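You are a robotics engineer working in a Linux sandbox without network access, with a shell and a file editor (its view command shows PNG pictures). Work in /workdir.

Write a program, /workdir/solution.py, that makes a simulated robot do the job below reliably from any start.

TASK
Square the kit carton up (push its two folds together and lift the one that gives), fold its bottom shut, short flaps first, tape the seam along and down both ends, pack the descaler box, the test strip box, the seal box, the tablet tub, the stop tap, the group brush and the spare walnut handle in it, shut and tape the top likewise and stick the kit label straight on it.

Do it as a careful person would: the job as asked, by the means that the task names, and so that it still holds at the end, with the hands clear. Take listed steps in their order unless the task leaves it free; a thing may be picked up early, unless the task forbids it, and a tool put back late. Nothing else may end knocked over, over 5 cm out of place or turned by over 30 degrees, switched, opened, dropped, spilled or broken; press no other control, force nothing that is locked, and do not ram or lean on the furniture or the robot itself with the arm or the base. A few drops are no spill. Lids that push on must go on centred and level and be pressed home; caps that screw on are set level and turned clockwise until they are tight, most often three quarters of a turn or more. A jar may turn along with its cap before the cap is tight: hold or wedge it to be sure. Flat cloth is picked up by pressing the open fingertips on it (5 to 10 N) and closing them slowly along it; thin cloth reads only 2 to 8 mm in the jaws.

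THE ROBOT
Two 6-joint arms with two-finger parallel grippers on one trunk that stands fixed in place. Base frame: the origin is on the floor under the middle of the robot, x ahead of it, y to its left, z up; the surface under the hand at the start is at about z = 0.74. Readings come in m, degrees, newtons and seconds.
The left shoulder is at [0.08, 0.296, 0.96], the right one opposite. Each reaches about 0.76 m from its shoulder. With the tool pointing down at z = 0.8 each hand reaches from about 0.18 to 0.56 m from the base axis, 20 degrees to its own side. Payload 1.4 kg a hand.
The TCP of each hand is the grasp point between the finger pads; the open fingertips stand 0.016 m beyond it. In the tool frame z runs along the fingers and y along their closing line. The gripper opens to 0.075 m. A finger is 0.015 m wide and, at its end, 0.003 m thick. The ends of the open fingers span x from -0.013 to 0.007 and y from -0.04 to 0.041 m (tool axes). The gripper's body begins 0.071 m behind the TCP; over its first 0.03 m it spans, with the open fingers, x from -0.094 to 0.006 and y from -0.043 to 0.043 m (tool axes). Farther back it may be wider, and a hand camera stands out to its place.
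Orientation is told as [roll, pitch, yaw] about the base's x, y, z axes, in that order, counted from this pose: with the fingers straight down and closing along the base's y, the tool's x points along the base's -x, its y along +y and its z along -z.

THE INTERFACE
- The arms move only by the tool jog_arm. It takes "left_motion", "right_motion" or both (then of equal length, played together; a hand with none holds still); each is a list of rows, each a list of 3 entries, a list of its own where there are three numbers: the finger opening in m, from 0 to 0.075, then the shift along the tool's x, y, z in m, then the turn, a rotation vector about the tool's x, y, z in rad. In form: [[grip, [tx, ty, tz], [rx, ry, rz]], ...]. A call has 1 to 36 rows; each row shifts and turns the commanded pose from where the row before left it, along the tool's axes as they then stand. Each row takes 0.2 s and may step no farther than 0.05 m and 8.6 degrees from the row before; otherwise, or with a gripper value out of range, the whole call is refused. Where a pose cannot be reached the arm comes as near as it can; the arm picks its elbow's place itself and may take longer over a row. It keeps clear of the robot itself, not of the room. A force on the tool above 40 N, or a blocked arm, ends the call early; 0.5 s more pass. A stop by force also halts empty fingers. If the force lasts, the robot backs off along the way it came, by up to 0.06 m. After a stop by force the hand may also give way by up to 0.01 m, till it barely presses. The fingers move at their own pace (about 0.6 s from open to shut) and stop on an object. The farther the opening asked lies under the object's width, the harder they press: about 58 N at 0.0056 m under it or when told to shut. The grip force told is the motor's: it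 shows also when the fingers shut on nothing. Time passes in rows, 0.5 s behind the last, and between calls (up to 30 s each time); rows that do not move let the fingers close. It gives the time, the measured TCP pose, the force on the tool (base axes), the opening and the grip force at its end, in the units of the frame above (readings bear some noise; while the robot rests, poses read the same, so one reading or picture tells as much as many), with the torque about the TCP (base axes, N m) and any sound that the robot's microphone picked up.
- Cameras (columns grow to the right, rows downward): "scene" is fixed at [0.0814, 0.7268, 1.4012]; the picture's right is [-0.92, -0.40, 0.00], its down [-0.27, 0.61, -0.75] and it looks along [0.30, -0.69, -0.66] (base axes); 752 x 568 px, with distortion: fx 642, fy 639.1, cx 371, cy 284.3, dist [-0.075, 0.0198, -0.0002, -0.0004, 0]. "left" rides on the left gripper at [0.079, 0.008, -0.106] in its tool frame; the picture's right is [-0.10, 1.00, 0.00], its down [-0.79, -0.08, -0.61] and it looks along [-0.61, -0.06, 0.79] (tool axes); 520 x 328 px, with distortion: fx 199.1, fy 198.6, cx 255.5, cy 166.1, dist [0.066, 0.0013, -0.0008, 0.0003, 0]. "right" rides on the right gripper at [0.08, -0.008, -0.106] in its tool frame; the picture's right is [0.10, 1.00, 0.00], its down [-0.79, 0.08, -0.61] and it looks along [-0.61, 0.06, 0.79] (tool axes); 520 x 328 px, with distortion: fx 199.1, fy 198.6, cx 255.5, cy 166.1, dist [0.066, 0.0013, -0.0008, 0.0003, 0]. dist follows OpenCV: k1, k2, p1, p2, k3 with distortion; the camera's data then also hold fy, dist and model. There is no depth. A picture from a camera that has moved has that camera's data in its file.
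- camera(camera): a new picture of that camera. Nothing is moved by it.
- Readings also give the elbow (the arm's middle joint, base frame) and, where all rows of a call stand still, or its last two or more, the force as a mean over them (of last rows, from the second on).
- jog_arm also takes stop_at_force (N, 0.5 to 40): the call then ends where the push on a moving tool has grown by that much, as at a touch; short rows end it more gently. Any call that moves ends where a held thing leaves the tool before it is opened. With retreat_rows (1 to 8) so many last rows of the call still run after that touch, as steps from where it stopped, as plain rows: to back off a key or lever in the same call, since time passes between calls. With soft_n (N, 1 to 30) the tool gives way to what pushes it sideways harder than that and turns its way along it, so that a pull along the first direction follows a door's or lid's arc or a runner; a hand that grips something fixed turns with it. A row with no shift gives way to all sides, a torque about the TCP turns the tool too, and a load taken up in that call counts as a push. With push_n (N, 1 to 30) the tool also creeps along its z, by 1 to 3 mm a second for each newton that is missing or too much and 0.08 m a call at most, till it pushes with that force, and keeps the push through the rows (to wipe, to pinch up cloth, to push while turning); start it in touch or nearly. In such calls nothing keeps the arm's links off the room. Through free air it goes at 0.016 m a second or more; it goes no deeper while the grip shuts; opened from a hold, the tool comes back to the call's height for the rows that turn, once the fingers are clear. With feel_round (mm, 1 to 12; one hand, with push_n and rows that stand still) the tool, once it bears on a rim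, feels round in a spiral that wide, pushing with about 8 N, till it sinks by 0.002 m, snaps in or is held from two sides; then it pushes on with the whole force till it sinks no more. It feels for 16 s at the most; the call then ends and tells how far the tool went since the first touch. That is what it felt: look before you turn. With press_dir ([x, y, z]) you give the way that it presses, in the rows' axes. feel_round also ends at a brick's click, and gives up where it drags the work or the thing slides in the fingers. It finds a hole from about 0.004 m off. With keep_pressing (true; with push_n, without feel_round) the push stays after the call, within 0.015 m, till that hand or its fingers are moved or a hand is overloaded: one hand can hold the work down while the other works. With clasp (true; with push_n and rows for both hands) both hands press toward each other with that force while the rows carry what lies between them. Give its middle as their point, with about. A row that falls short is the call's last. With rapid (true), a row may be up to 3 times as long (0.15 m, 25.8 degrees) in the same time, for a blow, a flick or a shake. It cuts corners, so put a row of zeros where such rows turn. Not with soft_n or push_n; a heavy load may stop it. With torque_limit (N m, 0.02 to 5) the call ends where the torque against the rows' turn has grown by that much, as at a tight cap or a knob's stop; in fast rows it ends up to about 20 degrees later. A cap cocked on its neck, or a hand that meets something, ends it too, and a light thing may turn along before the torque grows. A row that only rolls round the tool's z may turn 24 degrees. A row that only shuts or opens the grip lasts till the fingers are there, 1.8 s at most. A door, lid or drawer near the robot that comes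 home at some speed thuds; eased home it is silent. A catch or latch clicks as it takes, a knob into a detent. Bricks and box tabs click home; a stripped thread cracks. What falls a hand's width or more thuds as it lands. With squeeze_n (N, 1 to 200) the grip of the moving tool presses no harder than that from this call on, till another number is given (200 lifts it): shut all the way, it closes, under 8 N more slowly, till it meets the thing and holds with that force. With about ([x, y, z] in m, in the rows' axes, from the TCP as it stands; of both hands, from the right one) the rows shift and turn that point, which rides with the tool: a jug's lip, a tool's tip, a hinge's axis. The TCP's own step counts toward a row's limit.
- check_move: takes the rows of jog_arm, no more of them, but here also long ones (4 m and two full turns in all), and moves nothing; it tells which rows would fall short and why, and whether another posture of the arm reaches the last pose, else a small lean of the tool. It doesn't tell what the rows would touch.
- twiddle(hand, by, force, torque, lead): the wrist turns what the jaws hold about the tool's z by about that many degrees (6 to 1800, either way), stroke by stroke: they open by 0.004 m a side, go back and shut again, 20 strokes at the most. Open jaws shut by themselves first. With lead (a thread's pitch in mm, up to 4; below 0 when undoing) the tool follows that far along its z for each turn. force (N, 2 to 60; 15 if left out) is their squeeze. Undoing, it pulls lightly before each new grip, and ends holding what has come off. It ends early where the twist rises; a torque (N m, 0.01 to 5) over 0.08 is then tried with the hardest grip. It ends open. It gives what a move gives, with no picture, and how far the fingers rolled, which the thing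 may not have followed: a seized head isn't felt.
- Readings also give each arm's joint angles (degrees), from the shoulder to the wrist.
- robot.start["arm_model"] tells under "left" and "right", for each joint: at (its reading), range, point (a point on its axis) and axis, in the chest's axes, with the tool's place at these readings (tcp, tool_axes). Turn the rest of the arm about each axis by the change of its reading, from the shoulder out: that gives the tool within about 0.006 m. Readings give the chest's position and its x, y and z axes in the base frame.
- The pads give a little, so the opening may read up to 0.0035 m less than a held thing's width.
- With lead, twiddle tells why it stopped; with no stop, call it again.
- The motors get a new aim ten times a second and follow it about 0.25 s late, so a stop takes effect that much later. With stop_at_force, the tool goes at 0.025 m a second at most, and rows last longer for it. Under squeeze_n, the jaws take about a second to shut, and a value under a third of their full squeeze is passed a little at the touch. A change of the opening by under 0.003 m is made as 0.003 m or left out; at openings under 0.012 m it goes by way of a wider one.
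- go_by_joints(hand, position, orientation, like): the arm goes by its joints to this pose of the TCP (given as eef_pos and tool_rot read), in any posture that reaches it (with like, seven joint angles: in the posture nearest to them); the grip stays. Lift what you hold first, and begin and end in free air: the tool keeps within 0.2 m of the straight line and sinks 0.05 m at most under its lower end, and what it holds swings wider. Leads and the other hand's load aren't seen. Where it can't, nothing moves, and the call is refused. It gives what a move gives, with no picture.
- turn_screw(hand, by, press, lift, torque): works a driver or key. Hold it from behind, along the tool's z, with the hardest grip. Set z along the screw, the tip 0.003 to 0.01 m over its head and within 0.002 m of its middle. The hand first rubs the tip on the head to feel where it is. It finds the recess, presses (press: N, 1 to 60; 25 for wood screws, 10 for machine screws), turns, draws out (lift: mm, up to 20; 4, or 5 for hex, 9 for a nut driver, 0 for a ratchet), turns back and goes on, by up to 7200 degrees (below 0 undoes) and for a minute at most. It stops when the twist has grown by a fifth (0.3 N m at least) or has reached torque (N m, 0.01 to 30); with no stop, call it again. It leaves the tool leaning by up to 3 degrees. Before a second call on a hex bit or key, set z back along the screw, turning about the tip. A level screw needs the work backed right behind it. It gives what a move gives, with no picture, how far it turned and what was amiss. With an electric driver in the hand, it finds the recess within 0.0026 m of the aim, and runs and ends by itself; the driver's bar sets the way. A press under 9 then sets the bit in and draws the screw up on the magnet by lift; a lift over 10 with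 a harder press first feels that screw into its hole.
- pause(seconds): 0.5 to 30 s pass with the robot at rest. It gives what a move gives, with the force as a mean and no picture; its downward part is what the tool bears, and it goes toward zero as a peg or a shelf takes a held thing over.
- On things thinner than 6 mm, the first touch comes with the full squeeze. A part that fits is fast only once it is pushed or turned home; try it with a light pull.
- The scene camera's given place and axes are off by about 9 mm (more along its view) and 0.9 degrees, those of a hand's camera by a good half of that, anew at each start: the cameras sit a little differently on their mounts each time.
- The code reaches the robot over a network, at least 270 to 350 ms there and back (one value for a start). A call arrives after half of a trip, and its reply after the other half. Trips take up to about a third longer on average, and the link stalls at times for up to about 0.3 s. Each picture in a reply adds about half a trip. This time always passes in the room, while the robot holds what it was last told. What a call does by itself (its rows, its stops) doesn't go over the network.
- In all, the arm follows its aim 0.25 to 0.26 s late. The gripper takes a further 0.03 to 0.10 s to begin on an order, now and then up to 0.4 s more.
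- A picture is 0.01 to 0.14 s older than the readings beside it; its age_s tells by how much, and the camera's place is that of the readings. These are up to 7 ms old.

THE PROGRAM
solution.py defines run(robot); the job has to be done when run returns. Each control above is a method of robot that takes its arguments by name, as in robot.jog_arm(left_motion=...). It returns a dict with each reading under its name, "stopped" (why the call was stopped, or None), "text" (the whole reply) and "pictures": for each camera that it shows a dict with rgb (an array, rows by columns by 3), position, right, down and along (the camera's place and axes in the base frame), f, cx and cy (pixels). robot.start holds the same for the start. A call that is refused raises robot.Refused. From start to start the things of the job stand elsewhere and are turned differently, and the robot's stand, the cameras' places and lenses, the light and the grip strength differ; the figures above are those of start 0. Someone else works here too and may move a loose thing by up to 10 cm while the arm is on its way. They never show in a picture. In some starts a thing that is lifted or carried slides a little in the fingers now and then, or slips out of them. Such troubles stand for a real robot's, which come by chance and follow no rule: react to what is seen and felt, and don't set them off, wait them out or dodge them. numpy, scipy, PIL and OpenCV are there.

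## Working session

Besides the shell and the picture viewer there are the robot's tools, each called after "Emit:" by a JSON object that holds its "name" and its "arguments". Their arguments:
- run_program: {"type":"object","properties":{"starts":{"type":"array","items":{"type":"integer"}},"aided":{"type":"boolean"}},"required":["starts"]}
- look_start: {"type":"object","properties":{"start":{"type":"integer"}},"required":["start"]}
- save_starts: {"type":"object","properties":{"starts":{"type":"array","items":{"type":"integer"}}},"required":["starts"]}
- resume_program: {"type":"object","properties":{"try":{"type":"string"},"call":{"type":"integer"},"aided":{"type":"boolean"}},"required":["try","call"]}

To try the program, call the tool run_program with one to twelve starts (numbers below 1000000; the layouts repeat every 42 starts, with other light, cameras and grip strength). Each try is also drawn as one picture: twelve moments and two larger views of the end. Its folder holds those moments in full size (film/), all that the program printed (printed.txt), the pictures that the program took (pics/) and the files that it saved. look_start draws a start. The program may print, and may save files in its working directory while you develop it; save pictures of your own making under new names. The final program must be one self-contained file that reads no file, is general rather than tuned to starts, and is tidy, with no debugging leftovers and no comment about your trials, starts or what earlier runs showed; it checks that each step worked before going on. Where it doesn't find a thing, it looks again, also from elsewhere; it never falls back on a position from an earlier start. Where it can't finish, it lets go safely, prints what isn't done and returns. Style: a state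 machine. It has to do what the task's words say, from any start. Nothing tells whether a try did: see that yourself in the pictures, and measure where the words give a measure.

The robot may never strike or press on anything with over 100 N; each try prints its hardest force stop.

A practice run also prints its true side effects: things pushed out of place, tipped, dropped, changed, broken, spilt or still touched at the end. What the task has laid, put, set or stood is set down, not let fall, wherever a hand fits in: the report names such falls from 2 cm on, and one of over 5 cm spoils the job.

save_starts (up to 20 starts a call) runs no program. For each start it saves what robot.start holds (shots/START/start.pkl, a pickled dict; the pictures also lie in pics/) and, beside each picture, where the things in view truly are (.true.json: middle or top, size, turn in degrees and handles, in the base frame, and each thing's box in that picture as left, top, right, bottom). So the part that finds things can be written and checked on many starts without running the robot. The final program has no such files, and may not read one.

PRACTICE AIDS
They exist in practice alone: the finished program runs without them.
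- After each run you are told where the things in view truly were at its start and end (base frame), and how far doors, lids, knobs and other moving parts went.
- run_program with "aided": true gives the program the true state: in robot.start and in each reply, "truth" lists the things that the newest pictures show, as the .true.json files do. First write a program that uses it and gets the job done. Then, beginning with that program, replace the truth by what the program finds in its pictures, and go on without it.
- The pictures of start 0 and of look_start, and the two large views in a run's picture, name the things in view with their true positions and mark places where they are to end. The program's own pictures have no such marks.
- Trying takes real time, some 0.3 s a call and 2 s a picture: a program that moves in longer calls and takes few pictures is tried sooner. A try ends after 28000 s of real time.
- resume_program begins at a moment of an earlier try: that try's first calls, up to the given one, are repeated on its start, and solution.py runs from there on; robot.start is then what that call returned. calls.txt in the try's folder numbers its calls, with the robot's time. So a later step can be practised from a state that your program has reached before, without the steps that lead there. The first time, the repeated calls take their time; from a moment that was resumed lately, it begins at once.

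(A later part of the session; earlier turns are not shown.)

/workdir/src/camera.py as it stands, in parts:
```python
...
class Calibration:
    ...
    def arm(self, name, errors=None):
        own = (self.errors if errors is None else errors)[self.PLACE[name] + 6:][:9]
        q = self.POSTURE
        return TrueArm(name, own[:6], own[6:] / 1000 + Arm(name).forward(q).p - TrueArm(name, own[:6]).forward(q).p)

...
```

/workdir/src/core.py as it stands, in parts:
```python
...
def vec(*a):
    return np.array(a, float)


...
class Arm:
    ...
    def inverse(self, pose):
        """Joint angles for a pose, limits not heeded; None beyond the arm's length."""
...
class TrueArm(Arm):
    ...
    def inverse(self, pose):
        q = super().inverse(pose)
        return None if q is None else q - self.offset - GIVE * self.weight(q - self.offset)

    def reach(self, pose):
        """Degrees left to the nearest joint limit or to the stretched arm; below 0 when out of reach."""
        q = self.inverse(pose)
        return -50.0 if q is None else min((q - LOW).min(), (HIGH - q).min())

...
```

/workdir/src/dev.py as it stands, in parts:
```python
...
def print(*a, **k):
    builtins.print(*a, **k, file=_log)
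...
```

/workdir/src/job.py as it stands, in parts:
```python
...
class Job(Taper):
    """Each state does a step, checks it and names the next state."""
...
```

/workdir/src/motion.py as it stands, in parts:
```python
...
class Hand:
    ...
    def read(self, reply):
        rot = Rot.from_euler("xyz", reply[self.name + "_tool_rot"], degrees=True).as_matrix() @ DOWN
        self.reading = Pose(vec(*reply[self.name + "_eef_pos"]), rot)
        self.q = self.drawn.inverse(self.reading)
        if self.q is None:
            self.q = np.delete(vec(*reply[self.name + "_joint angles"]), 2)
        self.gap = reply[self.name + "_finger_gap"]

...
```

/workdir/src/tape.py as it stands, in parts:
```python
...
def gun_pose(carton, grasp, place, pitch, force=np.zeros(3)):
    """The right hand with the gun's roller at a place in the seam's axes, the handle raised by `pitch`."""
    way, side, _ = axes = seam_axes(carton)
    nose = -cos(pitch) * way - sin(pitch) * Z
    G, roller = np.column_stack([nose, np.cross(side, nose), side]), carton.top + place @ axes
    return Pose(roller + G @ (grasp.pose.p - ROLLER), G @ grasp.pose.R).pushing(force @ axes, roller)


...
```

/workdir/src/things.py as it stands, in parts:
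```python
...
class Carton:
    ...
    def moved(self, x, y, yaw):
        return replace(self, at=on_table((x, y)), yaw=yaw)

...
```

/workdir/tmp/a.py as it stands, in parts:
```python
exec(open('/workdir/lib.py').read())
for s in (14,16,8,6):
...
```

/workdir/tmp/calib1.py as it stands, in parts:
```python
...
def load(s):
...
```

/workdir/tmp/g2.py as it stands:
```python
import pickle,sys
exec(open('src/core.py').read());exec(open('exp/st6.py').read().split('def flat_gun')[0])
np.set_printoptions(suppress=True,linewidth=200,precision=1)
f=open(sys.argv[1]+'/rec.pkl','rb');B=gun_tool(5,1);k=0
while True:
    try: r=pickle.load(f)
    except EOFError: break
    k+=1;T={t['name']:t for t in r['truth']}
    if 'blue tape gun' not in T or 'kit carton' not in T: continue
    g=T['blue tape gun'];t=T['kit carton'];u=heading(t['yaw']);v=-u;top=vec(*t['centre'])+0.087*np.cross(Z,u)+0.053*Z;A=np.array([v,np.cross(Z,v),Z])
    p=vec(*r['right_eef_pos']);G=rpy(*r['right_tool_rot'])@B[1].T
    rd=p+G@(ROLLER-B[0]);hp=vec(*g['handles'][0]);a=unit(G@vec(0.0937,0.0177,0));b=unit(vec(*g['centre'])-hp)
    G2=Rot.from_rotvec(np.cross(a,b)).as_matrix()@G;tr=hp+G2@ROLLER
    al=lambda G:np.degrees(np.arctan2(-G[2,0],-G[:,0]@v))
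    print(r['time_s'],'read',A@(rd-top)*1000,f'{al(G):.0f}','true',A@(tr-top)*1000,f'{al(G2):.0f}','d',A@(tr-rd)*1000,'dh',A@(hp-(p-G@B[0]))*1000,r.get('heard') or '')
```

```bash
cd /workdir && cat src/fold.py src/dev.py src/devtail.py; cat exp/g2.py
```

```text
# ---------------------------------------------------------------- squaring, turning and folding the carton

def flap_axes(inward, edge, lean_in, lean_along):
    """The tool across a flap, fingers down; they lean to point inward and along its edge."""
    return turn(np.cross(inward, Z), lean_in) @ turn(np.cross(edge, Z), lean_along) @ tool_axes(-Z, -edge)


def on_flap(carton, inward, fold, radius, outside=0.0):
    """The point on an upper flap's middle line at this radius from its hinge, and the way it moves in folding."""
    short = abs(inward @ carton.along) > 0.7
    hinge = carton.middle + (SHORT_HINGE if short else LONG_HINGE) * Z - ((LENGTH if short else WIDTH) + BOARD) / 2 * inward
    way = cos(fold) * inward - sin(fold) * Z
    return hinge + radius * (cos(fold) * Z + sin(fold) * inward) - outside * way, way


def press_pose(hand, point):
    """Shut fingers that stand on a point."""
    out = heading(bearing(point - hand.arm.base))
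    return tip_at(point, tool_axes(-Z + 0.2 * out, -out))


def fork_pose(carton, skew, depth, aside=0.0):
    """The open right hand with the fold that lifts on its lower finger, `depth` from the tip."""
    u, pitch = carton.along, 68
    slope = lambda degrees: cos(degrees) * u + sin(degrees) * Z
    touch = (carton.at + LENGTH / 2 * u + BOARD * Z - aside * carton.across + WIDTH * slope(skew)
             + BOARD * slope(skew - 90) - depth * slope(max(skew, pitch)))
    fingers = np.interp(skew, (60, 125), (0, 0.4)) * carton.across - slope(pitch)
    return tip_at(touch + OPEN / 2 * slope(pitch + 90), tool_axes(fingers, -carton.across)), touch


def pin_pose(carton, outside, height):
    """The left hand's shut fingers at the near edge, where the lower flap stands out from under the upper one."""
    u, w = carton.along, carton.across
    return tip_at(carton.at - 0.03 * u - (LONG_HINGE + FLAP + outside) * w + height * Z, tool_axes(-Z + 0.47 * w + 0.27 * u, -u))


def stop_pose(carton, away=0.0, height=0.001):
    """The left hand's shut fingers against the fold that stays down."""
    u = carton.along
    return tip_at(carton.at - (LENGTH / 2 + away) * u + height * Z, tool_axes(-cos(33) * Z + sin(33) * u, -carton.across))


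def clasp_pose(hand, point, u, pitch, away=0.0):
    """Shut fingers on a short wall; the point is the middle between both hands."""
    s = hand.arm.side
    lean = turn(-u, pitch) @ np.cross(Z, u)
    return tip_at(point - s * (LENGTH / 2 + BOARD / 2 + away) * u, tool_axes(cos(74) * lean + sin(74) * s * u, s * u))


def short_pinch(hand, carton, raised=0.0):
    """The fingers on both sides of the upright short flap on this hand's side."""
    edge = heading(carton.yaw + carton.skew)
    inward = hand.arm.side * np.cross(edge, Z)
    point = carton.middle + (SHORT_HINGE + FLAP - 0.02 + raised) * Z - hand.arm.side * (LENGTH + BOARD) / 2 * carton.along
    return Pose(point, flap_axes(inward, edge, 0, 20))


def short_push(hand, carton, fold, force=0.0):
    """The end of the outer finger's pad on a short flap."""
    inward = hand.arm.side * carton.along
    touch, way = on_flap(carton, inward, fold, 0.06, BOARD / 2)
    touch = touch + 0.002 * inward - np.interp(fold, (0, 45), (0, 0.028)) * carton.across
    R = flap_axes(inward, carton.across, np.interp(fold, (0, 60, 90, 120, 150), (15, 22, 22, 15, 5)), 12)
    return tip_at(touch + 0.0225 * np.sign(R[:, 1] @ inward) * R[:, 1], R).pushing(force * way, touch)


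def long_pinch(carton, side, fold, depth=0.03, lead=0.0):
    """The left hand's fingers on both sides of the near (side 1) or far (side -1) long flap."""
    inward = side * carton.across
    return tip_at(on_flap(carton, inward, fold, FLAP - depth)[0], flap_axes(inward, carton.along, -fold - lead, 25))


def long_push(hand, carton, fold, force=0.0):
    """Shut fingers on a long flap: the left ones on the far flap, the right ones on the near flap."""
    s, u = hand.arm.side, carton.along
    inward = -s * carton.across
    touch, way = on_flap(carton, inward, fold, np.interp(fold, (30, 90), (0.068, 0.06)), BOARD / 2)
    fingers = -Z + 0.5 * inward + 0.6 * u if s > 0 else -Z + 0.7 * inward - 0.4 * u
    return tip_at(touch - s * np.interp(fold, (35, 55, 85), (0, 0.025, 0.05)) * u, tool_axes(fingers, -X)).pushing(force * way)


def steps(first, last, size):
    """Even steps from the first value (left out) to the last."""
    return np.linspace(first, last, int(np.ceil(abs(last - first) / size)) + 1)[1:]


class Folder(Carrier):
    """The robot as it works on the carton."""

    def each(self, pose_of):
        return {hand: pose_of(hand) for hand in self.hands.values()}

    def swing_both(self, poses):
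        for hand, pose in poses.items():
            self.swing(hand, pose)

    def slide(self, goal):
        """Presses on the flat or shut carton with both hands and slides it to a new place."""
        start = self.carton
        if start.standing:
            height = start.middle[2] - TABLE + LONG_HINGE + BOARD / 2
            spots = [(vec(-x, y, height), vec(x, -y, height)) for x in (0.095, 0.07) for y in (-0.065, -0.04, 0.04, 0.065)]
        else:
            spots = [(vec(a, y, 0.009), vec(a + 0.24, y, 0.01)) for a in (-0.09, -0.03, 0.02) for y in (0.0, -0.08, 0.04)]

        def paths(spot, shares):
            cartons = [start.towards(goal, share) for share in shares]
            return {hand: [press_pose(hand, carton.at + turn(Z, carton.yaw) @ point) for carton in cartons]
                    for hand, point in zip(self.hands.values(), spot)}
        spot, _ = self.easiest(spots, lambda spot: paths(spot, (0, 0.5, 1)), without=["carton"])
        count = int(max(norm(goal.at - start.at) / 0.012, abs(goal.yaw - start.yaw) / 4)) + 2
        way = paths(spot, np.linspace(0, 1, count))
        self.swing_both(self.each(lambda hand: (way[hand][0] + 0.035 * Z).opened(0.0)))
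        self.settle(self.left, self.right, within=0.003)
        self.both(self.each(lambda hand: way[hand][0].pushing(-3.5 * Z)), 6)
        self.track(self.each(lambda hand: [pose.pushing(-3.5 * Z) for pose in way[hand] + way[hand][-1:] * 5]), chunk=5, most=2.5)
        self.both(self.each(lambda hand: way[hand][-1] + 0.04 * Z), 4)
        self.carton = goal

    def pin_down(self, outside, height):
        """Lowers the left fingertips at the flat carton's near edge and then presses; returns their height."""
        pose = pin_pose(self.carton, outside, height)
        self.move(self.left, pose, step=0.003)
        self.both({self.left: pose.pushing(0.5 * self.carton.across - 7 * Z)}, 4)
        return self.left.pose.tip[2] - TABLE

    def pin(self):
        """Feels for the strip of the lower sheet that stands out and presses on it; returns the table's felt height."""
        carton, left = self.carton, self.left
        table = self.pin_down(0.016, 0.001)
        for inside in (0.009, 0.014, 0.02):
            self.move(left, left.aim.slack(), pin_pose(carton, 0.016, table + 0.02))
            hover = table + 0.007
            for outside in np.linspace(0.014, -inside, 4):
                self.move(left, pin_pose(carton, outside, hover), step=0.004)
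                hover += 0.7 * (TABLE + table + 0.007 - left.pose.tip[2])
            if 0.002 < self.pin_down(-inside, table + 0.0025) - table < 0.007:
                return table
        return None

    def break_open(self):
        """Holds the lower sheet down by its edge and pushes the right fold toward the left one, so that it rises.
        Returns whether the hold lasted."""
        carton, left, right = self.carton, self.left, self.right

        def push(skew, share=1.0):
            pose, touch = fork_pose(carton, skew, np.interp(skew, (10, 60), (0.007, 0.018)), 0.04)
            along, up = np.interp(skew, (2, 25, 60), (3.5, 4, 3.8)), np.interp(skew, (2, 25, 60), (1, 0.6, -0.3))
            return pose.pushing(share * (up * Z - along * (carton.along + 0.45 * carton.across)), touch)
        ready = push(2).slack() + 0.015 * carton.along
        self.swing_both({left: pin_pose(carton, 0.016, 0.04).opened(0.0), right: (ready + 0.05 * Z).opened(OPEN)})
        self.settle(left, right, within=0.002)
        self.both({left: pin_pose(carton, 0.016, 0.012), right: ready.pushing(-0.5 * Z)}, 5)
        table = self.pin()
        holding = lambda: table is not None and left.pose.tip[2] > TABLE + table + 0.0015
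        if holding():
            self.move(right, push(2), step=0.008)
            self.play({right: [push(skew) for skew in steps(2, 35, 3)]})
        held = holding()
        if held:
            self.play({right: [push(skew) for skew in steps(35, 60, 3)]})
            self.play({right: [push(skew, np.interp(skew, (15, 60), (0.1, 0.8))) for skew in steps(60, 10, 5)]})
        elif table is not None:
            self.play({right: [push(skew, 0) for skew in steps(35, 5, 5)]})
        self.move(right, right.aim.slack() + 0.03 * carton.along + 0.01 * Z, right.aim.slack() + 0.03 * carton.along + 0.06 * Z)
        self.move(left, left.pose + 0.003 * Z, pin_pose(carton, 0.005, 0.06), step=0.015)
        return held

    def push_square(self):
        """Pushes the two folds together, and the short walls on past upright, so that they stay square."""
        carton, left, right = self.carton, self.left, self.right
        u, first = carton.along, carton.skew
        along = lambda skew: np.interp(skew, (15, 45, 60, 90, 110, 135), (8, 6.5, 5.5, 3.5, 2, 1))
        down = lambda skew: np.interp(skew, (15, 45, 60, 90, 100, 120, 135), (0, 1.5, 2, 4, 6, 5, 4))
        stop = lambda force: stop_pose(carton).pushing(force * u - 2 * Z)

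        def push(skew, along, down):
            pose, touch = fork_pose(carton, skew, np.interp(skew, (2, 10, 60, 90, 135), (0.008, 0.016, 0.022, 0.024, 0.034)))
            return pose.pushing(-along * u - down * Z, touch)

        def squeeze(skews, share=1.0):
            self.play({left: [stop(share * along(skew)) for skew in skews],
                       right: [push(skew, share * along(skew), share * down(skew)) for skew in skews]})
        ready = push(first, 0, 0) + 0.025 * u
        self.swing_both({left: stop_pose(carton, 0.025, 0.05).opened(0.0), right: (ready + 0.05 * Z).opened(OPEN)})
        self.both({left: stop_pose(carton, 0.025), right: ready}, 5)
        for force in (2, along(first)):
            self.both({left: stop(force), right: push(first, force, 0)}, 6)
        midway = max(52.0, first + 5)
        squeeze(steps(first, midway, 2.5))
        if norm(left.pose.tip - right.pose.tip) > norm(left.aim.tip - right.aim.tip) + 0.024:
            squeeze(steps(midway, first, 5), 0.2)
            self.both({left: stop_pose(carton, 0.025, 0.05), right: ready + 0.02 * Z})
            return
        squeeze(steps(midway, max(100.0, midway + 3), 2.5))
        self.move(left, stop_pose(carton, 0.04, 0.04), stop_pose(carton, 0.1, 0.14))
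        self.play({right: [push(skew, along(skew), down(skew)) for skew in steps(100, 136, 3)]})
        self.pause(2)
        self.play({right: [push(skew, 0, np.interp(skew, (95, 130), (-3, 2))) for skew in steps(136, 85, 5)]})
        self.move(right, right.aim.slack() + 0.05 * (u + Z))

    def roll_plan(self, carton, x):
        """For rolling the carton away from the robot by a quarter turn: the way of the point between the hands,
        as (point, long axis, pitch), and the carton after it."""
        below = carton.middle[2] - TABLE
        ahead = WIDTH / 2 + BOARD if carton.standing else LONG_HINGE + (BOARD / 2 if carton.shut else FLAP)
        first = carton.middle - 0.035 * carton.across
        way = []
        for angle, lift in [(0, 0), (0, 0.005)] + [(a, 0.012) for a in range(5, 91, 5)] + [(90, 0.006), (90, 0), (90, -0.005)]:
            point = on_table(first + angle / 90 * (vec(x, 0, 0) - first), below * cos(angle) + (ahead + 0.035) * sin(angle) + lift)
            way.append((point, heading(carton.yaw + angle / 90 * (-90 - carton.yaw)), 37 + angle))
        if carton.standing:
            return way, Carton(on_table((x, 0)), -90.0, 90.0, shut=True)
        return way, Carton(on_table((x, 0)), -90.0, carton.skew, standing=True, shut=carton.shut)

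    def roll(self):
        """Clasps the carton by its short walls, off their middle, and lets it turn between the fingertips."""
        places = [x for x in np.arange(0.32, 0.45, 0.01) if x > self.edges[0][0] + 0.11]
        poses = lambda x: self.each(lambda hand: [clasp_pose(hand, *at) for at in self.roll_plan(self.carton, x)[0][10::5]])
        x, _ = self.easiest(places, poses, without=["carton"])
        way, after = self.roll_plan(self.carton, x)
        (first, u, pitch), (last, v, last_pitch) = way[0], way[-2]
        pressing = lambda hand, point, u, pitch: clasp_pose(hand, point, u, pitch).pushing(4 * hand.arm.side * u + 0.5 * Z)
        self.swing_both(self.each(lambda hand: clasp_pose(hand, first + 0.07 * Z, u, pitch + 15, 0.05).opened(0.0)))
        self.both(self.each(lambda hand: clasp_pose(hand, first, u, pitch, 0.025)))
        self.settle(self.left, self.right, within=0.003)
        self.both(self.each(lambda hand: pressing(hand, *way[0])), 8)
        self.play(self.each(lambda hand: [pressing(hand, *at) for at in way[1:]]))
        self.carton = after
        self.both(self.each(lambda hand: clasp_pose(hand, last, v, last_pitch, 0.04)), 6)
        self.both(self.each(lambda hand: clasp_pose(hand, last + 0.02 * Z, v, last_pitch - 45, 0.08)))

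    def steer(self, goal):
        """Takes the open carton by both short flaps, squares it and slides it to a new place."""
        start = self.carton
        self.swing_both(self.each(lambda hand: short_pinch(hand, start, 0.06).opened(0.045)))
        self.settle(self.left, self.right, within=0.003)
        self.both(self.each(lambda hand: short_pinch(hand, start)), 4)
        self.play(self.each(lambda hand: [hand.aim.opened(0.0)]), squeeze_n=30)
        gripped = all(hand.gap > 0.001 for hand in self.hands.values())
        if gripped:
            count = int(max(norm(goal.at - start.at) / 0.012, abs(goal.yaw - start.yaw) / 4)) + 3
            shares = [*np.linspace(0, 1, count), 1, 1, 1, 1]
            self.track(self.each(lambda hand: [short_pinch(hand, start.towards(goal, share)) for share in shares]), chunk=4, most=5.0)
            self.carton = goal
        self.play(self.each(lambda hand: [hand.aim.opened(0.045)]))
        self.both(self.each(lambda hand: short_pinch(hand, self.carton, 0.06)))
        if not gripped:
            raise Trouble("the short flaps were not gripped")

    def fold_short(self, farthest=155):
        """Folds both short flaps at once, and well past level, as they spring back."""
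        carton = self.carton
        force = lambda fold: np.interp(fold, (0, 15, 90, 150), (1, 5.5, 5.5, 8.5))
        ready = lambda hand: short_push(hand, carton, 0) - 0.012 * hand.arm.side * carton.along
        self.swing_both(self.each(lambda hand: (ready(hand) + 0.055 * Z).opened(0.045)))
        self.settle(self.left, self.right, within=0.003)
        self.both(self.each(ready), 4)
        self.play(self.each(lambda hand: [short_push(hand, carton, fold, force(fold)) for fold in (0, *steps(0, farthest, 5))]))
        self.pause(1)
        self.play(self.each(lambda hand: [short_push(hand, carton, fold) for fold in steps(farthest, 70, 8)]))
        self.both(self.each(lambda hand: hand.aim + 0.07 * Z - 0.04 * hand.arm.side * carton.along))

    def bend_long(self, side, farthest, goal=None):
        """Pinches a long flap and bends it over; with a goal, then slides the carton there by it."""
        carton, left = self.carton, self.left
        first = carton.folds[1 - side]
        self.make_way(left)
        self.swing(left, long_pinch(carton, side, first, -0.03).opened(0.04))
        self.settle(left, within=0.003)
        self.move(left, long_pinch(carton, side, first), step=0.015)
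        self.set_grip(left, 0.0, squeeze_n=200)
        if left.gap < 0.001:
            self.set_grip(left, 0.04)
            self.move(left, long_pinch(carton, side, first, -0.03))
            raise Trouble("a long flap was not gripped")
        self.play({left: [long_pinch(carton, side, fold, lead=min(fold, 5)).pushing(-5 * Z) for fold in (first, *steps(first, farthest, 5))]})
        rest = 0.55 * farthest
        self.play({left: [long_pinch(carton, side, fold).pushing(-2 * Z) for fold in steps(farthest, rest, 5)]})
        if goal is not None:
            count = int(max(norm(goal.at - carton.at) / 0.012, abs(goal.yaw - carton.yaw) / 4)) + 3
            self.track({left: [long_pinch(carton.towards(goal, share), side, rest) for share in (*np.linspace(0, 1, count), 1, 1)]})
            carton = goal
        self.set_grip(left, 0.035)
        self.move(left, long_pinch(carton, side, rest, -0.035))
        folds = list(carton.folds)
        folds[1 - side] = rest
        self.carton = replace(carton, folds=tuple(folds))

    def press_long(self):
        """Pushes both long flaps down together."""
        carton = self.carton
        first = min(carton.folds[0], carton.folds[2]) - 5
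        outward = lambda hand: hand.arm.side * carton.across
        self.swing_both(self.each(lambda hand: (long_push(hand, carton, first) + 0.05 * Z + 0.03 * outward(hand)).opened(0.0)))
        self.settle(self.left, self.right, within=0.003)
        self.both(self.each(lambda hand: long_push(hand, carton, first) + 0.015 * outward(hand)))
        force = lambda fold: np.interp(fold, (25, 50, 90), (0, 4, 6))
        self.play(self.each(lambda hand: [long_push(hand, carton, fold, force(fold)) for fold in steps(first, 92, 4)]))
        self.pause(1)
        self.play(self.each(lambda hand: [long_push(hand, carton, fold) for fold in (80, 70, 60, 50)]))
        self.both(self.each(lambda hand: hand.aim + 0.05 * Z + 0.06 * outward(hand)))
        self.carton = replace(carton, folds=(50.0, carton.folds[1], 50.0, carton.folds[3]))




import builtins, sys, pickle, os, traceback, time
_log = open("log.txt", "w", buffering=1)
def print(*a, **k):
    builtins.print(*a, **k, file=_log)
np.set_printoptions(suppress=True,linewidth=200,precision=4)
def start_no(): return int(os.path.basename(os.getcwd()).split('start')[-1].split('_')[0])
TRUTH={};FRESH=set();NCALL=[0]
def show(rig,tag="",*hands):
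    s=f"{NCALL[0]} {rig.reply['time_s']:.0f}s {tag}"
    for h in hands:
        P=h.pose;s+=f" | {h.name[0]} {P.p.round(3)} off{((P.p-h.aim.p)*1000).round(0).astype(int)} {angle_between(P.R,h.aim.R):.0f}d g{h.gap*1000:.0f}"
    print(s,rig.heard.strip(),parts());rig.heard=""
def theta():
    w=[TRUTH[n]['now'] if 'back' not in n else 180-TRUTH[n]['now'] for n in FRESH if n.endswith(' wall')]
    return w[0] if w else None
def parts():
    T=TRUTH;s=""
    if 'kit carton' in FRESH: t=T['kit carton'];s+=f"C{t['centre']} y{t['yaw']:.0f} t{t['tilt']:.0f} "
    if theta() is not None: s+=f"th={theta():.0f} "
    for n in sorted(FRESH):
        if 'flap' in n and abs(T[n]['now'])>=2: s+="".join(w[0] for w in n.split()[2:4])+f"={T[n]['now']:.0f} "
    return s
_rec=open("rec.pkl","wb");_take=Rig.take
def _dtake(self,reply):
    NCALL[0]+=1
    if 'truth' in reply: FRESH.clear();FRESH.update(t['name'] for t in reply['truth']);TRUTH.update({t['name']:t for t in reply['truth']})
    if 'out of reach' in reply['text']: print('!!',[l[:150] for l in reply['text'].split('\n') if 'out of reach' in l])
    r=_take(self,reply)
    pickle.dump(dict(n=NCALL[0],state={h.name:(h.pose.p,h.pose.R,h.aim.p,h.aim.R,h.torque) for h in self.hands.values()},**{k:v for k,v in reply.items() if k not in('pictures','text')}),_rec);_rec.flush()
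    return r
Rig.take=_dtake
_play=Rig.play
def _dplay(self,paths,**o):
    for h,P in paths.items():
        k=[h.arm.reach(p) for p in P];i=int(np.argmin(k))
        if k[i]<-4: print('!! reach',NCALL[0],h.name,i,len(P),round(k[i],1),P[i].p.round(3),None if k[i]==-50 else h.arm.inverse(P[i]).round())
    return _play(self,paths,**o)
Rig.play=_dplay
def dump_pictures(pics,name):
    pickle.dump([dict(p.__dict__) for p in pics],open(name,'wb'))
import types as _t
_M=sys.modules['sol']=_t.ModuleType('sol')
for _n,_c in list(globals().items()):
    if isinstance(_c,type) and _c.__module__==__name__: _c.__module__='sol';setattr(_M,_n,_c)
TN={'tape gun':'blue tape gun','label':'kit label'}
def thing_err(t):
    g=TRUTH.get(TN.get(t.name,t.name))
    if not g or t.at is None: return '?'
    e=(t.at-vec(*(g.get('handles') or [g['centre']])[0]))[:2]*1000
    return f"{e[0]:.0f},{e[1]:.0f},{wrap(t.yaw-g['yaw'],180)*(len(t.yaws)>1):.0f}"+(f" TILT{g['tilt']}" if g['tilt']>8 else '')
def carton_err(c):
    W=np.array([p[0] for p in c.panels()[::3]]);E=[]
    for n in ('kit carton','kit carton left wall','kit carton right wall','kit carton back wall'):
        if n in FRESH: d=W-TRUTH[n]['centre'];E.append(d[norm(d).argmin()]*1000)
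    return f"{c.values.round(3)} f{c.folds[0]:.0f} err {np.mean(E,0).round().astype(int)} max {norm(E).max():.0f}" if E else f'{c.values} ?'
def _wrap(cls,name,after):
    f=getattr(cls,name)
    def g(self,*a,**k):
        r=f(self,*a,**k);after(self,r,*a,**k);return r
    g.__name__=name;setattr(cls,name,g)
_fitted=Carton.fitted;LASTFIT=[]
def _dfit(self,pictures,**free):
    r=_fitted(self,pictures,**free);LASTFIT[:]=[pictures,r[1]];return r
Carton.fitted=_dfit
_see=Watcher.see_carton
def _dsee(self,*e,**free):
    ex=e or (self.carton,)
    try: return _see(self,*e,**free)
    finally:
        print(f"{NCALL[0]} SEE q{LASTFIT[1]:.2f} n{len(LASTFIT[0])}",carton_err(self.carton),parts())
        pickle.dump(dict(pics=[dict(p.__dict__) for p in LASTFIT[0]],expected=[c.__dict__ for c in ex],got=self.carton.__dict__,free=free,truth={n:TRUTH[n] for n in FRESH}),open(f'see_{NCALL[0]}.pkl','wb'))
Watcher.see_carton=_dsee
def _spot(self,r,t,pics,*a):
    if len(pics)<=2 or not r:
        print(f"{NCALL[0]} spot {t.name[-10:]} {r} q{t.agreement:.2f} {thing_err(t)}")
        if len(pics)<=2: pickle.dump(dict(pics=[dict(p.__dict__) for p in pics],name=t.name,truth={n:TRUTH[n] for n in FRESH}),open(f'spot_{NCALL[0]}.pkl','wb'))
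_wrap(Watcher,'spot',_spot)
_wrap(Carrier,'take_up',lambda s,r,h,t,g:print(f"{NCALL[0]} took {r} {h.name[0]} z{g.pose.R[:,2].round(1)} tw{g.twist:.0f} gap{h.gap*1000:.0f}"))
_sd=Carrier.set_down
def _dsd(self,h,*a):
    t=h.holds[0];_sd(self,h,*a);print(f"{NCALL[0]} set {t.at[:2].round(2)} {thing_err(t)}",self.heard.strip());self.heard=''
Carrier.set_down=_dsd
for _n in 'slide break_open push_square roll steer fold_short bend_long press_long'.split():
    _wrap(Folder,_n,lambda s,r,*a,_n=_n,**k:show(s,_n))
def snapshot(job,state):
    d={k:v for k,v in job.__dict__.items() if k not in('robot','reply')}
    pickle.dump((d,state,NCALL[0],dict(TRUTH)),open(f'state_{NCALL[0]}_{state}.pkl','wb'))
def drive(robot,stop=None,resume=None,first=None,limit=40):
    job=Job(robot);state=job.survey
    if resume:
        if isinstance(resume,dict): resume=resume[start_no()]
        import glob
        d,name,NCALL[0],T=pickle.load(open(glob.glob('/workdir/runs/%s_start%d/state_%d_*.pkl'%(resume[0],start_no(),resume[1]))[-1],'rb'));TRUTH.update(T)
        for new,old in zip([job.gun,job.label,job.leaflet]+job.items,[d['gun'],d['label'],d['leaflet']]+d['items']):
            old.__dict__.update({k:v for k,v in new.__dict__.items() if k not in('at','yaw')})
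        job.__dict__.update(d);state=getattr(job,first or name)
    for _ in range(limit):
        if not state: break
        print(f"== {NCALL[0]} {job.reply['time_s']:.0f}s {state.__name__}");snapshot(job,state.__name__)
        if state.__name__==stop: break
        was=state.__name__;state=state()
        if was=='survey': print('edges',job.edges,'bench',job.bench.values[:3],carton_err(job.carton),[thing_err(t) for t in job.standing_about()])
    return job
_wrap(Folder,'pin_down',lambda s,r,o,h:print(f'{NCALL[0]} pin {o:.3f} h{r*1000:.1f} off',((s.left.pose.p-s.left.aim.p)*1000).round().astype(int)))


def true_roller(rig):
    g=TRUTH.get('blue tape gun')
    if 'blue tape gun' not in FRESH or not g.get('handles'): return None
    G=rig.right.pose.R@rig.right.holds[1].pose.R.T;hp=vec(*g['handles'][0]);a=unit(G@vec(0.0937,0.0177,0));b=unit(vec(*g['centre'])-hp)
    return hp+Rot.from_rotvec(np.cross(a,b)).as_matrix()@G@(ROLLER-0.029*Z)
I=lambda v:' '.join(f'{x*1000:.0f}' for x in v)
def _stroke(s,r,along,up,pitch,push=0,down=0,pressing=None):
    t=true_roller(s.rig);t='' if t is None else 'true '+I(seam_axes(s.carton)@(t-s.carton.top))
    w=TRUTH.get('kit carton') if 'kit carton' in FRESH else None
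    c=I(seam_axes(s.carton)@(vec(*w['centre'])-s.carton.panels()[0][0])) if w and norm(vec(*w['centre'])-s.carton.panels()[0][0])<.08 else I(seam_axes(s.carton)@(vec(*w['centre'])-s.carton.panels()[6][0])) if w else ''
    print(NCALL[0],f"[{I((along,up))}] a{pitch:.0f} H{push:.0f} V{down:.0f} at {I(r)} {t} g{s.rig.right.gap*1000:.0f} C {c}",s.rig.reply.get('heard') or '')
_wrap(Stroke,'to',_stroke)
def look_ends(job):
    c=job.carton
    for h in job.hands.values():
        if h.holds: continue
        P=[view_of(c.top-h.arm.side*0.1*c.along-0.02*Z,d,c.yaw+(0 if h.name=='left' else 180)+a,e,dip=26) for d in(.2,.16) for a in(0,-20,20,-40,40) for e in(40,50,30,60)]
        p,_=job.easiest(range(len(P)),lambda k:{h:[P[k]]},lambda k:k/2000,gap=OPEN);job.swing(h,P[p].opened(OPEN));job.pause(.5)
        cv2.imwrite(f'end_{NCALL[0]}_{h.name}.png',job.picture(h).rgb[::-1,::-1,::-1]);job.park(h)

def _confirm(t,r,p):
    print(f"{NCALL[0]} conf {t.name[-10:]} {r} q{t.agreement:.2f} {thing_err(t)}")
    if not r: pickle.dump(dict(pics=[dict(p.__dict__)],name=t.name,at=(t.at,t.yaw),truth={n:TRUTH[n] for n in FRESH}),open(f'conf_{NCALL[0]}.pkl','wb'))
_wrap(Thing,'confirm',_confirm)

_run=run
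def run(robot):
    import traceback
    try: _run(robot)
    except Exception: print(traceback.format_exc()[-900:])
_mv=Rig.settle
def _st(self,*h,**k):
    _mv(self,*h,**k)
    if self.right.holds: self.picture()
Rig.settle=_st
def run(robot):
    job=drive(robot,resume=None if 'DRY' in globals() else {14:('072',347)},limit=16)
    look_ends(job)
```

```bash
cd /workdir && grep -E "^(4[2-9][0-9]) \[" runs/074_start14/log.txt | cut -c1-110; ls runs/074_start14; cat l.sh mk.sh
```

```text
427 [-158 -55] a106 H0 V0 at -156 2 -58 true -160 -2 -53 g22 C -2 2 -1 
428 [-158 -55] a106 H0 V0 at -157 0 -55 true -161 -5 -48 g22 C -2 2 -1 
429 [-138 -55] a106 H0 V0 at -137 1 -57 true -140 -5 -51 g22 C -2 2 -1 
430 [-134 -55] a106 H3 V0 at -135 0 -55 true -137 -4 -48 g22 C -2 2 -1 
432 [-134 -55] a106 H7 V0 at -135 -1 -55 true -137 -3 -49 g22 C -2 2 -1 rip
433 [-135 -45] a106 H7 V0 at -135 -1 -47 true -137 -3 -42 g22 C -2 2 -1 
434 [-135 -35] a106 H7 V0 at -135 -0 -38 true -137 -4 -31 g22 C -2 2 -1 rip
435 [-135 -26] a106 H7 V0 at -134 -1 -25 true -136 -4 -19 g22 C -2 2 -1 rip
436 [-135 -16] a106 H7 V0 at -135 -0 -14 true -137 -4 -8 g22 C -2 2 -1 
437 [-135 -6] a106 H7 V0 at -72 13 11 true -66 11 20 g22 C -2 2 -1 rip
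438 [-134 1] a106 H6 V0 at -43 14 9 true -37 11 18 g22 C -2 2 -1 
439 [-131 7] a105 H6 V2 at -46 6 4 true -41 4 12 g22 C -2 2 -1 snap, rip
440 [-125 11] a103 H4 V4 at -48 3 5 true -45 -1 11 g22 C -2 2 -1 
441 [-117 12] a101 H2 V6 at -65 -7 5 true -63 -11 11 g22 C -2 2 -1 rip
442 [-105 12] a97 H2 V8 at -72 -4 4 true -67 -11 11 g22 C -2 2 -1 
443 [-95 12] a94 H2 V10 at -76 2 5 true -72 -4 11 g22 C -2 2 -1 
447 [-77 12] a87 H2 V7 at -71 -5 4 true -68 -8 10 g22 C -2 2 -1 
448 [-59 12] a83 H2 V7 at -68 -5 5 true -64 -9 11 g22 C -2 2 -1 
449 [-41 12] a78 H2 V7 at -52 -6 5 true -49 -11 11 g22 C -2 2 -1 rip
450 [-23 12] a74 H2 V7 at -27 -3 6 true -24 -8 11 g22 C -2 2 -1 rip
451 [-5 12] a69 H2 V7 at -10 -3 6 true -9 -8 11 g22 C -2 2 -1 rip
452 [13 12] a64 H2 V7 at 10 -3 6 true 14 -8 9 g22 C -2 2 -1 rip
453 [31 12] a60 H2 V7 at 30 -4 7 true 32 -10 11 g22 C -2 2 -1 rip
454 [48 12] a55 H2 V7 at 46 -1 7 true 51 -8 11 g22 C -2 2 -1 rip
455 [66 12] a51 H2 V7 at 65 -3 7 true 69 -8 9 g22 C -2 2 -1 rip
456 [84 12] a46 H2 V7 at 84 -3 7 true 88 -9 10 g22 C -2 2 -1 rip
457 [102 12] a42 H2 V7 at 102 -3 8 true 106 -11 10 g22 C -2 2 -1 rip
458 [107 8] a42 H2 V6 at 105 -3 7 true 108 -10 11 g22 C -2 2 -1 
459 [111 8] a42 H2 V6 at 111 -2 7 true 116 -9 10 g22 C -2 2 -1 
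460 [116 8] a42 H2 V6 at 129 4 -6 true 137 -1 -5 g22 C -2 2 -1 
462 [116 8] a42 H2 V2 at 128 3 -19 true 137 -5 -20 g22 C -2 2 -1 
463 [120 -19] a42 H2 V2 at 128 -5 -34 true 136 -11 -31 g22 C -2 2 -1 snap
464 [130 -35] a40 H0 V1 at 130 0 -54 true 138 -7 -53 g22 C -2 2 -1 
465 [130 -35] a40 H0 V1 at 131 8 -43 true 137 3 -43 g22 C -2 2 -1 
466 [131 -35] a40 H-3 V1 at 131 8 -36 true 136 3 -34 g22 C -2 2 -1 rip
467 [131 -35] a40 H-7 V1 at 132 5 -36 true 135 4 -33 g22 C -2 2 -1 
468 [132 -43] a40 H-7 V2 at 132 4 -43 true 136 1 -41 g22 C -2 2 -1 
469 [132 -50] a40 H-7 V2 at 132 2 -50 true 136 -0 -47 g22 C -2 2 -1 rip
470 [132 -57] a40 H-7 V2 at 132 1 -58 true 135 -1 -55 g22 C -2 2 -1 
471 [132 -64] a40 H-7 V2 at 132 1 -63 true 136 -1 -61 g22 C -2 2 -1 
472 [132 -71] a40 H-7 V2 at 132 1 -71 true 136 -2 -69 g22 C -2 2 -1 
473 [132 -78] a40 H-7 V2 at 132 -0 -78 true 135 -3 -75 g22 C -2 2 -1 
474 [132 -85] a40 H-7 V2 at 133 -0 -84 true 135 -4 -81 g22 C -2 2 -1 
475 [134 -85] a48 H-6 V0 at 132 -4 -76 true 136 -8 -74 g22 C -2 2 -1 
476 [137 -85] a56 H-6 V0 at 135 -11 -66 true 138 -14 -62 g22 C -2 2 -1 snap
478 [172 -85] a56 H0 V0 at 175 -1 -88 true 181 -5 -88 g22 C -2 1 -1 
calls.txt
conf_411.pkl
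end_496_left.png
end_500_right.png
film
film.png
log.txt
pics
printed.txt
rec.pkl
see_366.pkl
see_394.pkl
see_407.pkl
see_494.pkl
solution.py
spot_415.pkl
state_347_fold_long_flaps.pkl
state_407_take_gun.pkl
state_421_tape_seam.pkl
state_480_lay_gun.pkl
#!/bin/bash
# l.sh [n] : logs of the newest n runs (or $R)
for R in ${R:-$(ls -d /workdir/runs/* | sort -V | tail -${1:-1})}; do echo "== $(basename $R)"; cut -c1-${W:-220} $R/log.txt | tail -${T:-400}; grep -v '^$' $R/printed.txt | tail -12; done
#!/bin/bash
# usage: mk.sh exp.py  -> solution.py from the parts plus an experiment
cd /workdir; cat $(cat src/ORDER | sed 's#^#src/#') src/dev.py "$@" src/devtail.py > solution.py && python3 -m py_compile solution.py
```

```bash
cd /workdir && cat runs/074_start14/printed.txt | head -30; python3 - <<'E'
import pickle
f=open('runs/074_start14/rec.pkl','rb');R=[]
try:
    while 1:R.append(pickle.load(f))
except EOFError:pass
T=[r for r in R if 'truth' in r][-1]['truth']
for t in T: print(t)
E
```

```text
{'name': 'kit carton', 'centre': [0.412, -0.08, 0.876], 'size': [0.24, 0.101, 0.004], 'yaw': -32.0, 'tilt': 90, 'foot_top_z': [0.826, 0.927]}
{'name': 'descaler box', 'centre': [0.519, 0.381, 0.757], 'size': [0.095, 0.048, 0.034], 'yaw': -89.0, 'tilt': 0, 'foot_top_z': [0.74, 0.774]}
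{'name': 'kit carton inside', 'top': [0.458, -0.006, 0.921], 'size': [0.228, 0.158], 'yaw': -32.0}
{'name': 'test strip box', 'centre': [0.364, 0.499, 0.751], 'size': [0.075, 0.034, 0.022], 'yaw': -180.0, 'tilt': 0, 'foot_top_z': [0.74, 0.762]}
{'name': 'seal box', 'centre': [0.455, 0.486, 0.753], 'size': [0.06, 0.05, 0.026], 'yaw': 1.0, 'tilt': 0, 'foot_top_z': [0.74, 0.766]}
{'name': 'tablet tub', 'centre': [0.275, 0.483, 0.76], 'size': [0.052, 0.052, 0.039], 'yaw': -50.0, 'tilt': 0, 'foot_top_z': [0.74, 0.779]}
{'name': 'stop tap', 'centre': [0.59, 0.268, 0.758], 'size': [0.052, 0.024, 0.036], 'yaw': 49.0, 'tilt': 0, 'foot_top_z': [0.74, 0.776]}
{'name': 'group brush', 'centre': [0.331, 0.419, 0.755], 'size': [0.127, 0.022, 0.03], 'yaw': 177.0, 'tilt': 0, 'foot_top_z': [0.74, 0.77]}
{'name': 'kit label', 'centre': [0.645, -0.25, 0.815], 'size': [0.076, 0.114, 0.0], 'yaw': -90.0, 'tilt': 0, 'foot_top_z': [0.814, 0.816]}
{'name': 'blue tape gun', 'centre': [0.499, -0.489, 0.769], 'size': [0.307, 0.125, 0.058], 'yaw': 40.0, 'tilt': 0, 'foot_top_z': [0.74, 0.798], 'handles': [[0.439, -0.562, 0.769]]}
{'name': 'kit carton left wall', 'centre': [0.355, 0.059, 0.876], 'moves': 'turns', 'axis': [0.0, 0.0, 1.0], 'pivot': [0.401, 0.13, 0.876], 'now': 90.0, 'shut_open': [90.0, 0.0]}
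{'name': 'kit carton left bottom flap', 'centre': [0.391, 0.036, 0.923], 'handles': [[0.435, 0.04, 0.923]], 'moves': 'turns', 'axis': [0.53, 0.85, 0.0], 'pivot': [0.355, 0.059, 0.923], 'now': 90.0, 'shut_open': [90.0, 0.0]}
{'name': 'kit carton front bottom flap', 'centre': [0.435, -0.043, 0.927], 'handles': [[0.42, 0.007, 0.927]], 'moves': 'turns', 'axis': [-0.85, 0.53, 0.0], 'pivot': [0.412, -0.08, 0.927], 'now': 90.2, 'shut_open': [90.0, 0.0]}
{'name': 'kit carton left top flap', 'centre': [0.356, 0.058, 0.787], 'handles': [[0.356, 0.058, 0.752]], 'moves': 'turns', 'axis': [-0.53, -0.85, 0.0], 'pivot': [0.355, 0.059, 0.83], 'now': 1.3, 'shut_open': [90.0, 0.0]}
{'name': 'kit carton front top flap', 'centre': [0.412, -0.079, 0.783], 'handles': [[0.413, -0.079, 0.748]], 'moves': 'turns', 'axis': [0.85, -0.53, 0.0], 'pivot': [0.412, -0.08, 0.826], 'now': 0.7, 'shut_open': [90.0, 0.0]}
{'name': 'kit carton back wall', 'centre': [0.504, 0.067, 0.876], 'moves': 'turns', 'axis': [0.0, 0.0, 1.0], 'pivot': [0.605, 0.002, 0.876], 'now': 90.0, 'shut_open': [90.0, 0.0]}
```

```bash
cd /workdir && cat lib.py | head -60; cat dry.py
```

```text
import pickle,sys,time,json,glob,os
for _f in open('/workdir/src/ORDER').read().split(): exec(open(f'/workdir/src/{_f}').read())
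np.set_printoptions(suppress=True,linewidth=200,precision=3)
def load_pics(f):
    out=[]
    for d in pickle.load(open(f,'rb')):
        p=Picture.__new__(Picture);p.__dict__.update(d);out.append(p)
    return out
def recs(run):
    f=open(run+'/rec.pkl','rb');o=[]
    while 1:
        try:o.append(pickle.load(f))
        except EOFError:return o
def truths(run,upto=10**9):
    T={}
    for r in recs(run):
        if r['n']<=upto: T.update({t['name']:t for t in r.get('truth',[])})
    return T
def save(name,im): cv2.imwrite(f'/workdir/tmp/{name}.png',np.ascontiguousarray(im[...,::-1]).astype(np.uint8))
def old_survey(s):
    run=f'/workdir/runs/069_start{s}';Rr=[r for r in recs(run)];P=[]
    for d in pickle.load(open(run+'/survey.pkl','rb')):
        shot=dict(rgb=d['rgb'],f=d['focus'][0],fy=d['focus'][1],cx=d['centre'][0],cy=d['centre'][1],dist=d['dist'],position=d['place'],right=d['axes'][:,0],down=d['axes'][:,1],along=d['axes'][:,2])
        H={h:Hand(h,Rr[1]) for h in HANDS};h=None
        if d['name']!='scene':
            h=H[d['name']];R=d['axes']@d['mount'][1].T;h.reading=Pose(d['place']-R@d['mount'][0],R);h.q=d['q']
        p=Picture(shot,h)
        for o in H.values():
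            if o is not h:
                if o.name=='left' or h is None or True: m,r=o.balls(o.arm.solve(Pose(vec(0.27,0.42*o.arm.side,0.99),DOWN)));p.hide(m[0],r)
        P.append(p)
    for n in('scene','left','right'):
        t=table_tone([p for p in P if p.name==n])
        for p in P:
            if p.name==n: classify(p,t)
    return P,truths(run,101)
COL=np.array([(120,200,160),(0,100,0),(0,60,255),(255,255,0),(255,120,0),(170,130,80),(150,150,0),(255,170,120),(255,0,0),(110,40,20),(0,0,0),(255,255,255),(160,160,160),(90,0,90)],np.uint8)
class _R: pass
def fake(s,cls=None):
    """a job that knows layout s from truth"""
    sys.path.insert(0,'/workdir');from lay import things
    r=_R();r.start=pickle.load(open(f'/workdir/shots/{s}/start.pkl','rb'));J=(cls or Folder)(r);T=things(s)
    c=T['kit carton'];J.carton=Carton(on_table(c['centre']),c['yaw'])
    for t,n in [(J.gun,'blue tape gun'),(J.label,'kit label'),(J.leaflet,'leaflet')]+[(t,t.name) for t in J.items]:
        if n in T: t.at=on_table(T[n].get('handles',[T[n]['centre']])[0]);t.yaw=T[n]['yaw']
    nx={1:.23,2:.23,6:.28,8:.135,14:.23,16:.145}.get(s,.2);J.edges=(vec(nx,-.72),vec(nx+.68,.54))
    return J
def fake2(s):
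    J=fake(s,Job);c=J.carton
    if J.gun.at is None: J.gun.at=on_table((J.label.at[0]-0.3,min(c.at[1]-0.43,-0.42)));J.gun.yaw=0
    nx=J.edges[0][0] if s in(1,2,6,8,14,16) else min(J.label.at[0]-0.41,0.28);J.edges=(vec(nx,-.75),vec(nx+.68,.54))
    if J.leaflet.at is None: J.leaflet.at=on_table((nx+.6,.06));J.leaflet.yaw=-90
    return J
def draw(J,zones=()):
    im=np.full((270,420,3),255,np.uint8);px=lambda P:np.int32(np.c_[180-P[:,1]*300,280-P[:,0]*300])
    hull=lambda b:cv2.convexHull(px(rim(b)))
    cv2.rectangle(im,*px(np.array(J.edges)).tolist(),(200,240,220),-1)
    cv2.fillPoly(im,[hull(J.carton.block())],(210,170,120))
    for z in zones: cv2.polylines(im,[hull(z)],True,(150,150,150))
    for t,col in zip(J.items+[J.label,J.gun,J.leaflet],[(0,130,0),(255,120,0),(220,220,0),(0,80,255),(255,0,0),(0,0,0),(130,50,30),(180,180,180),(60,120,200),(220,220,220)]):
"""dry.py START [v]: runs solution.py against a stub robot that moves as told and sees what it expects"""
import sys,pickle,os,json,numpy as np
from lay import things
s=int(sys.argv[1]);st=pickle.load(open(f'shots/{s}/start.pkl','rb'));T=things(s)
src=open('solution.py').read();os.makedirs(f'tmp/dry_start{s}',exist_ok=True);os.chdir(f'tmp/dry_start{s}')
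import types;M=types.ModuleType('solx');sys.modules['solx']=M;S=M.__dict__;exec(src,S);Rot=S['Rot'];DOWN=S['DOWN'];on_table=S['on_table'];vec=S['vec']
class Stub:
    Refused=RuntimeError
    def __init__(s): s.start=s.st=dict(st,stopped=None,truth=list(T.values()));s.n=0;s.rows=0;s.pics=0
    def jog_arm(s,**k):
        st=s.st=dict(s.st);s.n+=1;s.rows+=max(len(k.get(h+'_motion',[])) for h in S['HANDS'])
        for h in S['HANDS']:
            p=np.array(st[h+'_eef_pos']);R=Rot.from_euler('xyz',st[h+'_tool_rot'],degrees=True).as_matrix()@DOWN
            for g,t,r in k.get(h+'_motion',[]): p=p+R@t;R=R@Rot.from_rotvec(r).as_matrix();st[h+'_finger_gap']=max(g,W[0])
            st[h+'_eef_pos']=p;st[h+'_tool_rot']=Rot.from_matrix(R@DOWN).as_euler('xyz',degrees=True)
        return st
    def pause(s,**k): return s.st
    def camera(s,camera): s.pics+=1;return s.st
W=[0.003]
def find(t,*a):
    t.agreement=1;W[0]=t.width
    if t.at is None:
        g=T.get(S['TN'].get(t.name,t.name));nx=edge()
        if g: t.at,t.yaw=on_table(g.get('handles',[g['centre']])[0]),g['yaw']
        else: t.at,t.yaw={'tape gun':(on_table((nx+.12,min(T['kit carton']['centre'][1]-.43,-.42))),0),'leaflet':(on_table((nx+.6,.06)),-90)}.get(t.name,(on_table((nx+.1,.47)),0))
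    return True
edge=lambda:{1:.23,2:.23,6:.28,8:.135,14:.23,16:.145}.get(s,min(T['kit label']['centre'][0]-.41,.28))
def fitted(c,p,**k): S['LASTFIT'][:]=[[],1];W[0]=0.003;return c,1.0
S['Thing'].find=find;S['Thing'].confirm=find;S['Carton'].fitted=fitted
S['flat_carton']=lambda *a:(S['Carton'](on_table(T['kit carton']['centre']),T['kit carton']['yaw']),1)
def cal(j): j.edges=(vec(edge(),-.75),vec(edge()+.68,.54));j.park(j.left,j.right);return [0,0]
S['Watcher'].calibrate=cal;S['Watcher'].picture=lambda j,h=None:(setattr(r,'pics',r.pics+1),types.SimpleNamespace())[1];S['DRY']=True
if os.path.exists('/workdir/dry_more.py'): exec(open('/workdir/dry_more.py').read())
r=Stub();S['run'](r);S['_log'].flush()
L=open('log.txt').read().split('\n');print(s,r.n,'calls',r.rows,'rows',r.pics,'pics');print('\n'.join(l[:200] for l in L if len(sys.argv)>2 or '!!' in l or 'Error' in l or 'File' in l or 'Trouble' in l))
```

```bash
cd /workdir && sed -i 's/return \[0,0\]$/return [0,0,0]/' dry.py && cat >> lib.py <<'E'
def load_state(f):
    import types
    M=sys.modules['sol']=types.ModuleType('sol');M.__dict__.update(globals())
    d,name,n,T=pickle.load(open(glob.glob(f)[-1],'rb'));J=Job.__new__(Job);J.__dict__.update(d);return J,T
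E
cat > tmp/t1.py <<'E'
exec(open('/workdir/lib.py').read())
J,T=load_state('/workdir/runs/074_start14/state_421*');g=J.right.holds[1];print(J.carton.values)
for shut in(False,True):
  for x,y,yaw in((.46,0,-33),(.44,0,-30),(.42,0,-30),(.42,-.04,-35),(.42,-.04,-45),(.46,-.04,-30)):
    c=replace(J.carton.moved(x,y,yaw),shut=shut)
    print(shut,x,y,yaw,[[round(J.right.arm.reach(gun_pose(c,g,vec(a,0,u),p))) for a,u in((.1,.012),(.135,-.015),(.135,-.06))] for p in(25,30,35,40)],[round(J.right.arm.reach(gun_pose(c,g,vec(-.135,0,u),p))) for p in(100,106,112) for u in(-.06,0.012)])
c=J.carton;print(J.right.arm.inverse(gun_pose(c,g,vec(.135,0,-.06),35)),J.right.arm.inverse(gun_pose(c,g,vec(.1,0,.012),35)))
E
python3 tmp/t1.py
```

```text
[  0.458  -0.005 -33.11   90.   ]
False 0.46 0 -33 [[41, 36, 26], [47, 41, 30], [51, 46, 35], [53, 50, 39]] [38, 38, 35, 35, 33, 29]
False 0.44 0 -30 [[41, 35, 24], [46, 40, 29], [48, 45, 34], [49, 48, 38]] [36, 36, 33, 33, 31, 31]
False 0.42 0 -30 [[41, 36, 25], [47, 41, 30], [48, 46, 34], [49, 48, 39]] [36, 36, 33, 33, 31, 31]
False 0.42 -0.04 -35 [[41, 36, 24], [45, 40, 29], [46, 42, 34], [47, 45, 39]] [35, 35, 32, 32, 30, 30]
False 0.42 -0.04 -45 [[35, 32, 32], [37, 34, 34], [39, 35, 35], [41, 37, 37]] [43, 43, 40, 40, 37, 37]
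False 0.46 -0.04 -30 [[36, 33, 21], [38, 38, 27], [40, 39, 32], [42, 40, 33]] [31, 31, 29, 29, 27, 19]
True 0.46 0 -33 [[21, 17, 8], [26, 21, 11], [31, 25, 15], [35, 29, 18]] [38, 38, 35, 35, 33, 33]
True 0.44 0 -30 [[19, 15, 5], [24, 19, 9], [30, 24, 12], [34, 28, 16]] [36, 36, 33, 33, 31, 31]
True 0.42 0 -30 [[19, 15, 6], [25, 20, 9], [30, 24, 13], [35, 28, 17]] [36, 36, 33, 33, 31, 31]
True 0.42 -0.04 -35 [[19, 15, 5], [24, 20, 9], [30, 24, 12], [34, 28, 16]] [35, 35, 32, 32, 30, 30]
True 0.42 -0.04 -45 [[26, 24, 16], [30, 27, 18], [34, 30, 21], [38, 34, 24]] [41, 43, 40, 40, 37, 37]
True 0.46 -0.04 -30 [[16, 10, -2], [22, 15, 3], [28, 21, 7], [29, 26, 12]] [31, 31, 29, 29, 27, 27]
[ 88.951  12.414 129.123 -53.386 127.86  -50.045] [ 83.825   0.472 123.955 -36.507 122.747 -50.494]
```

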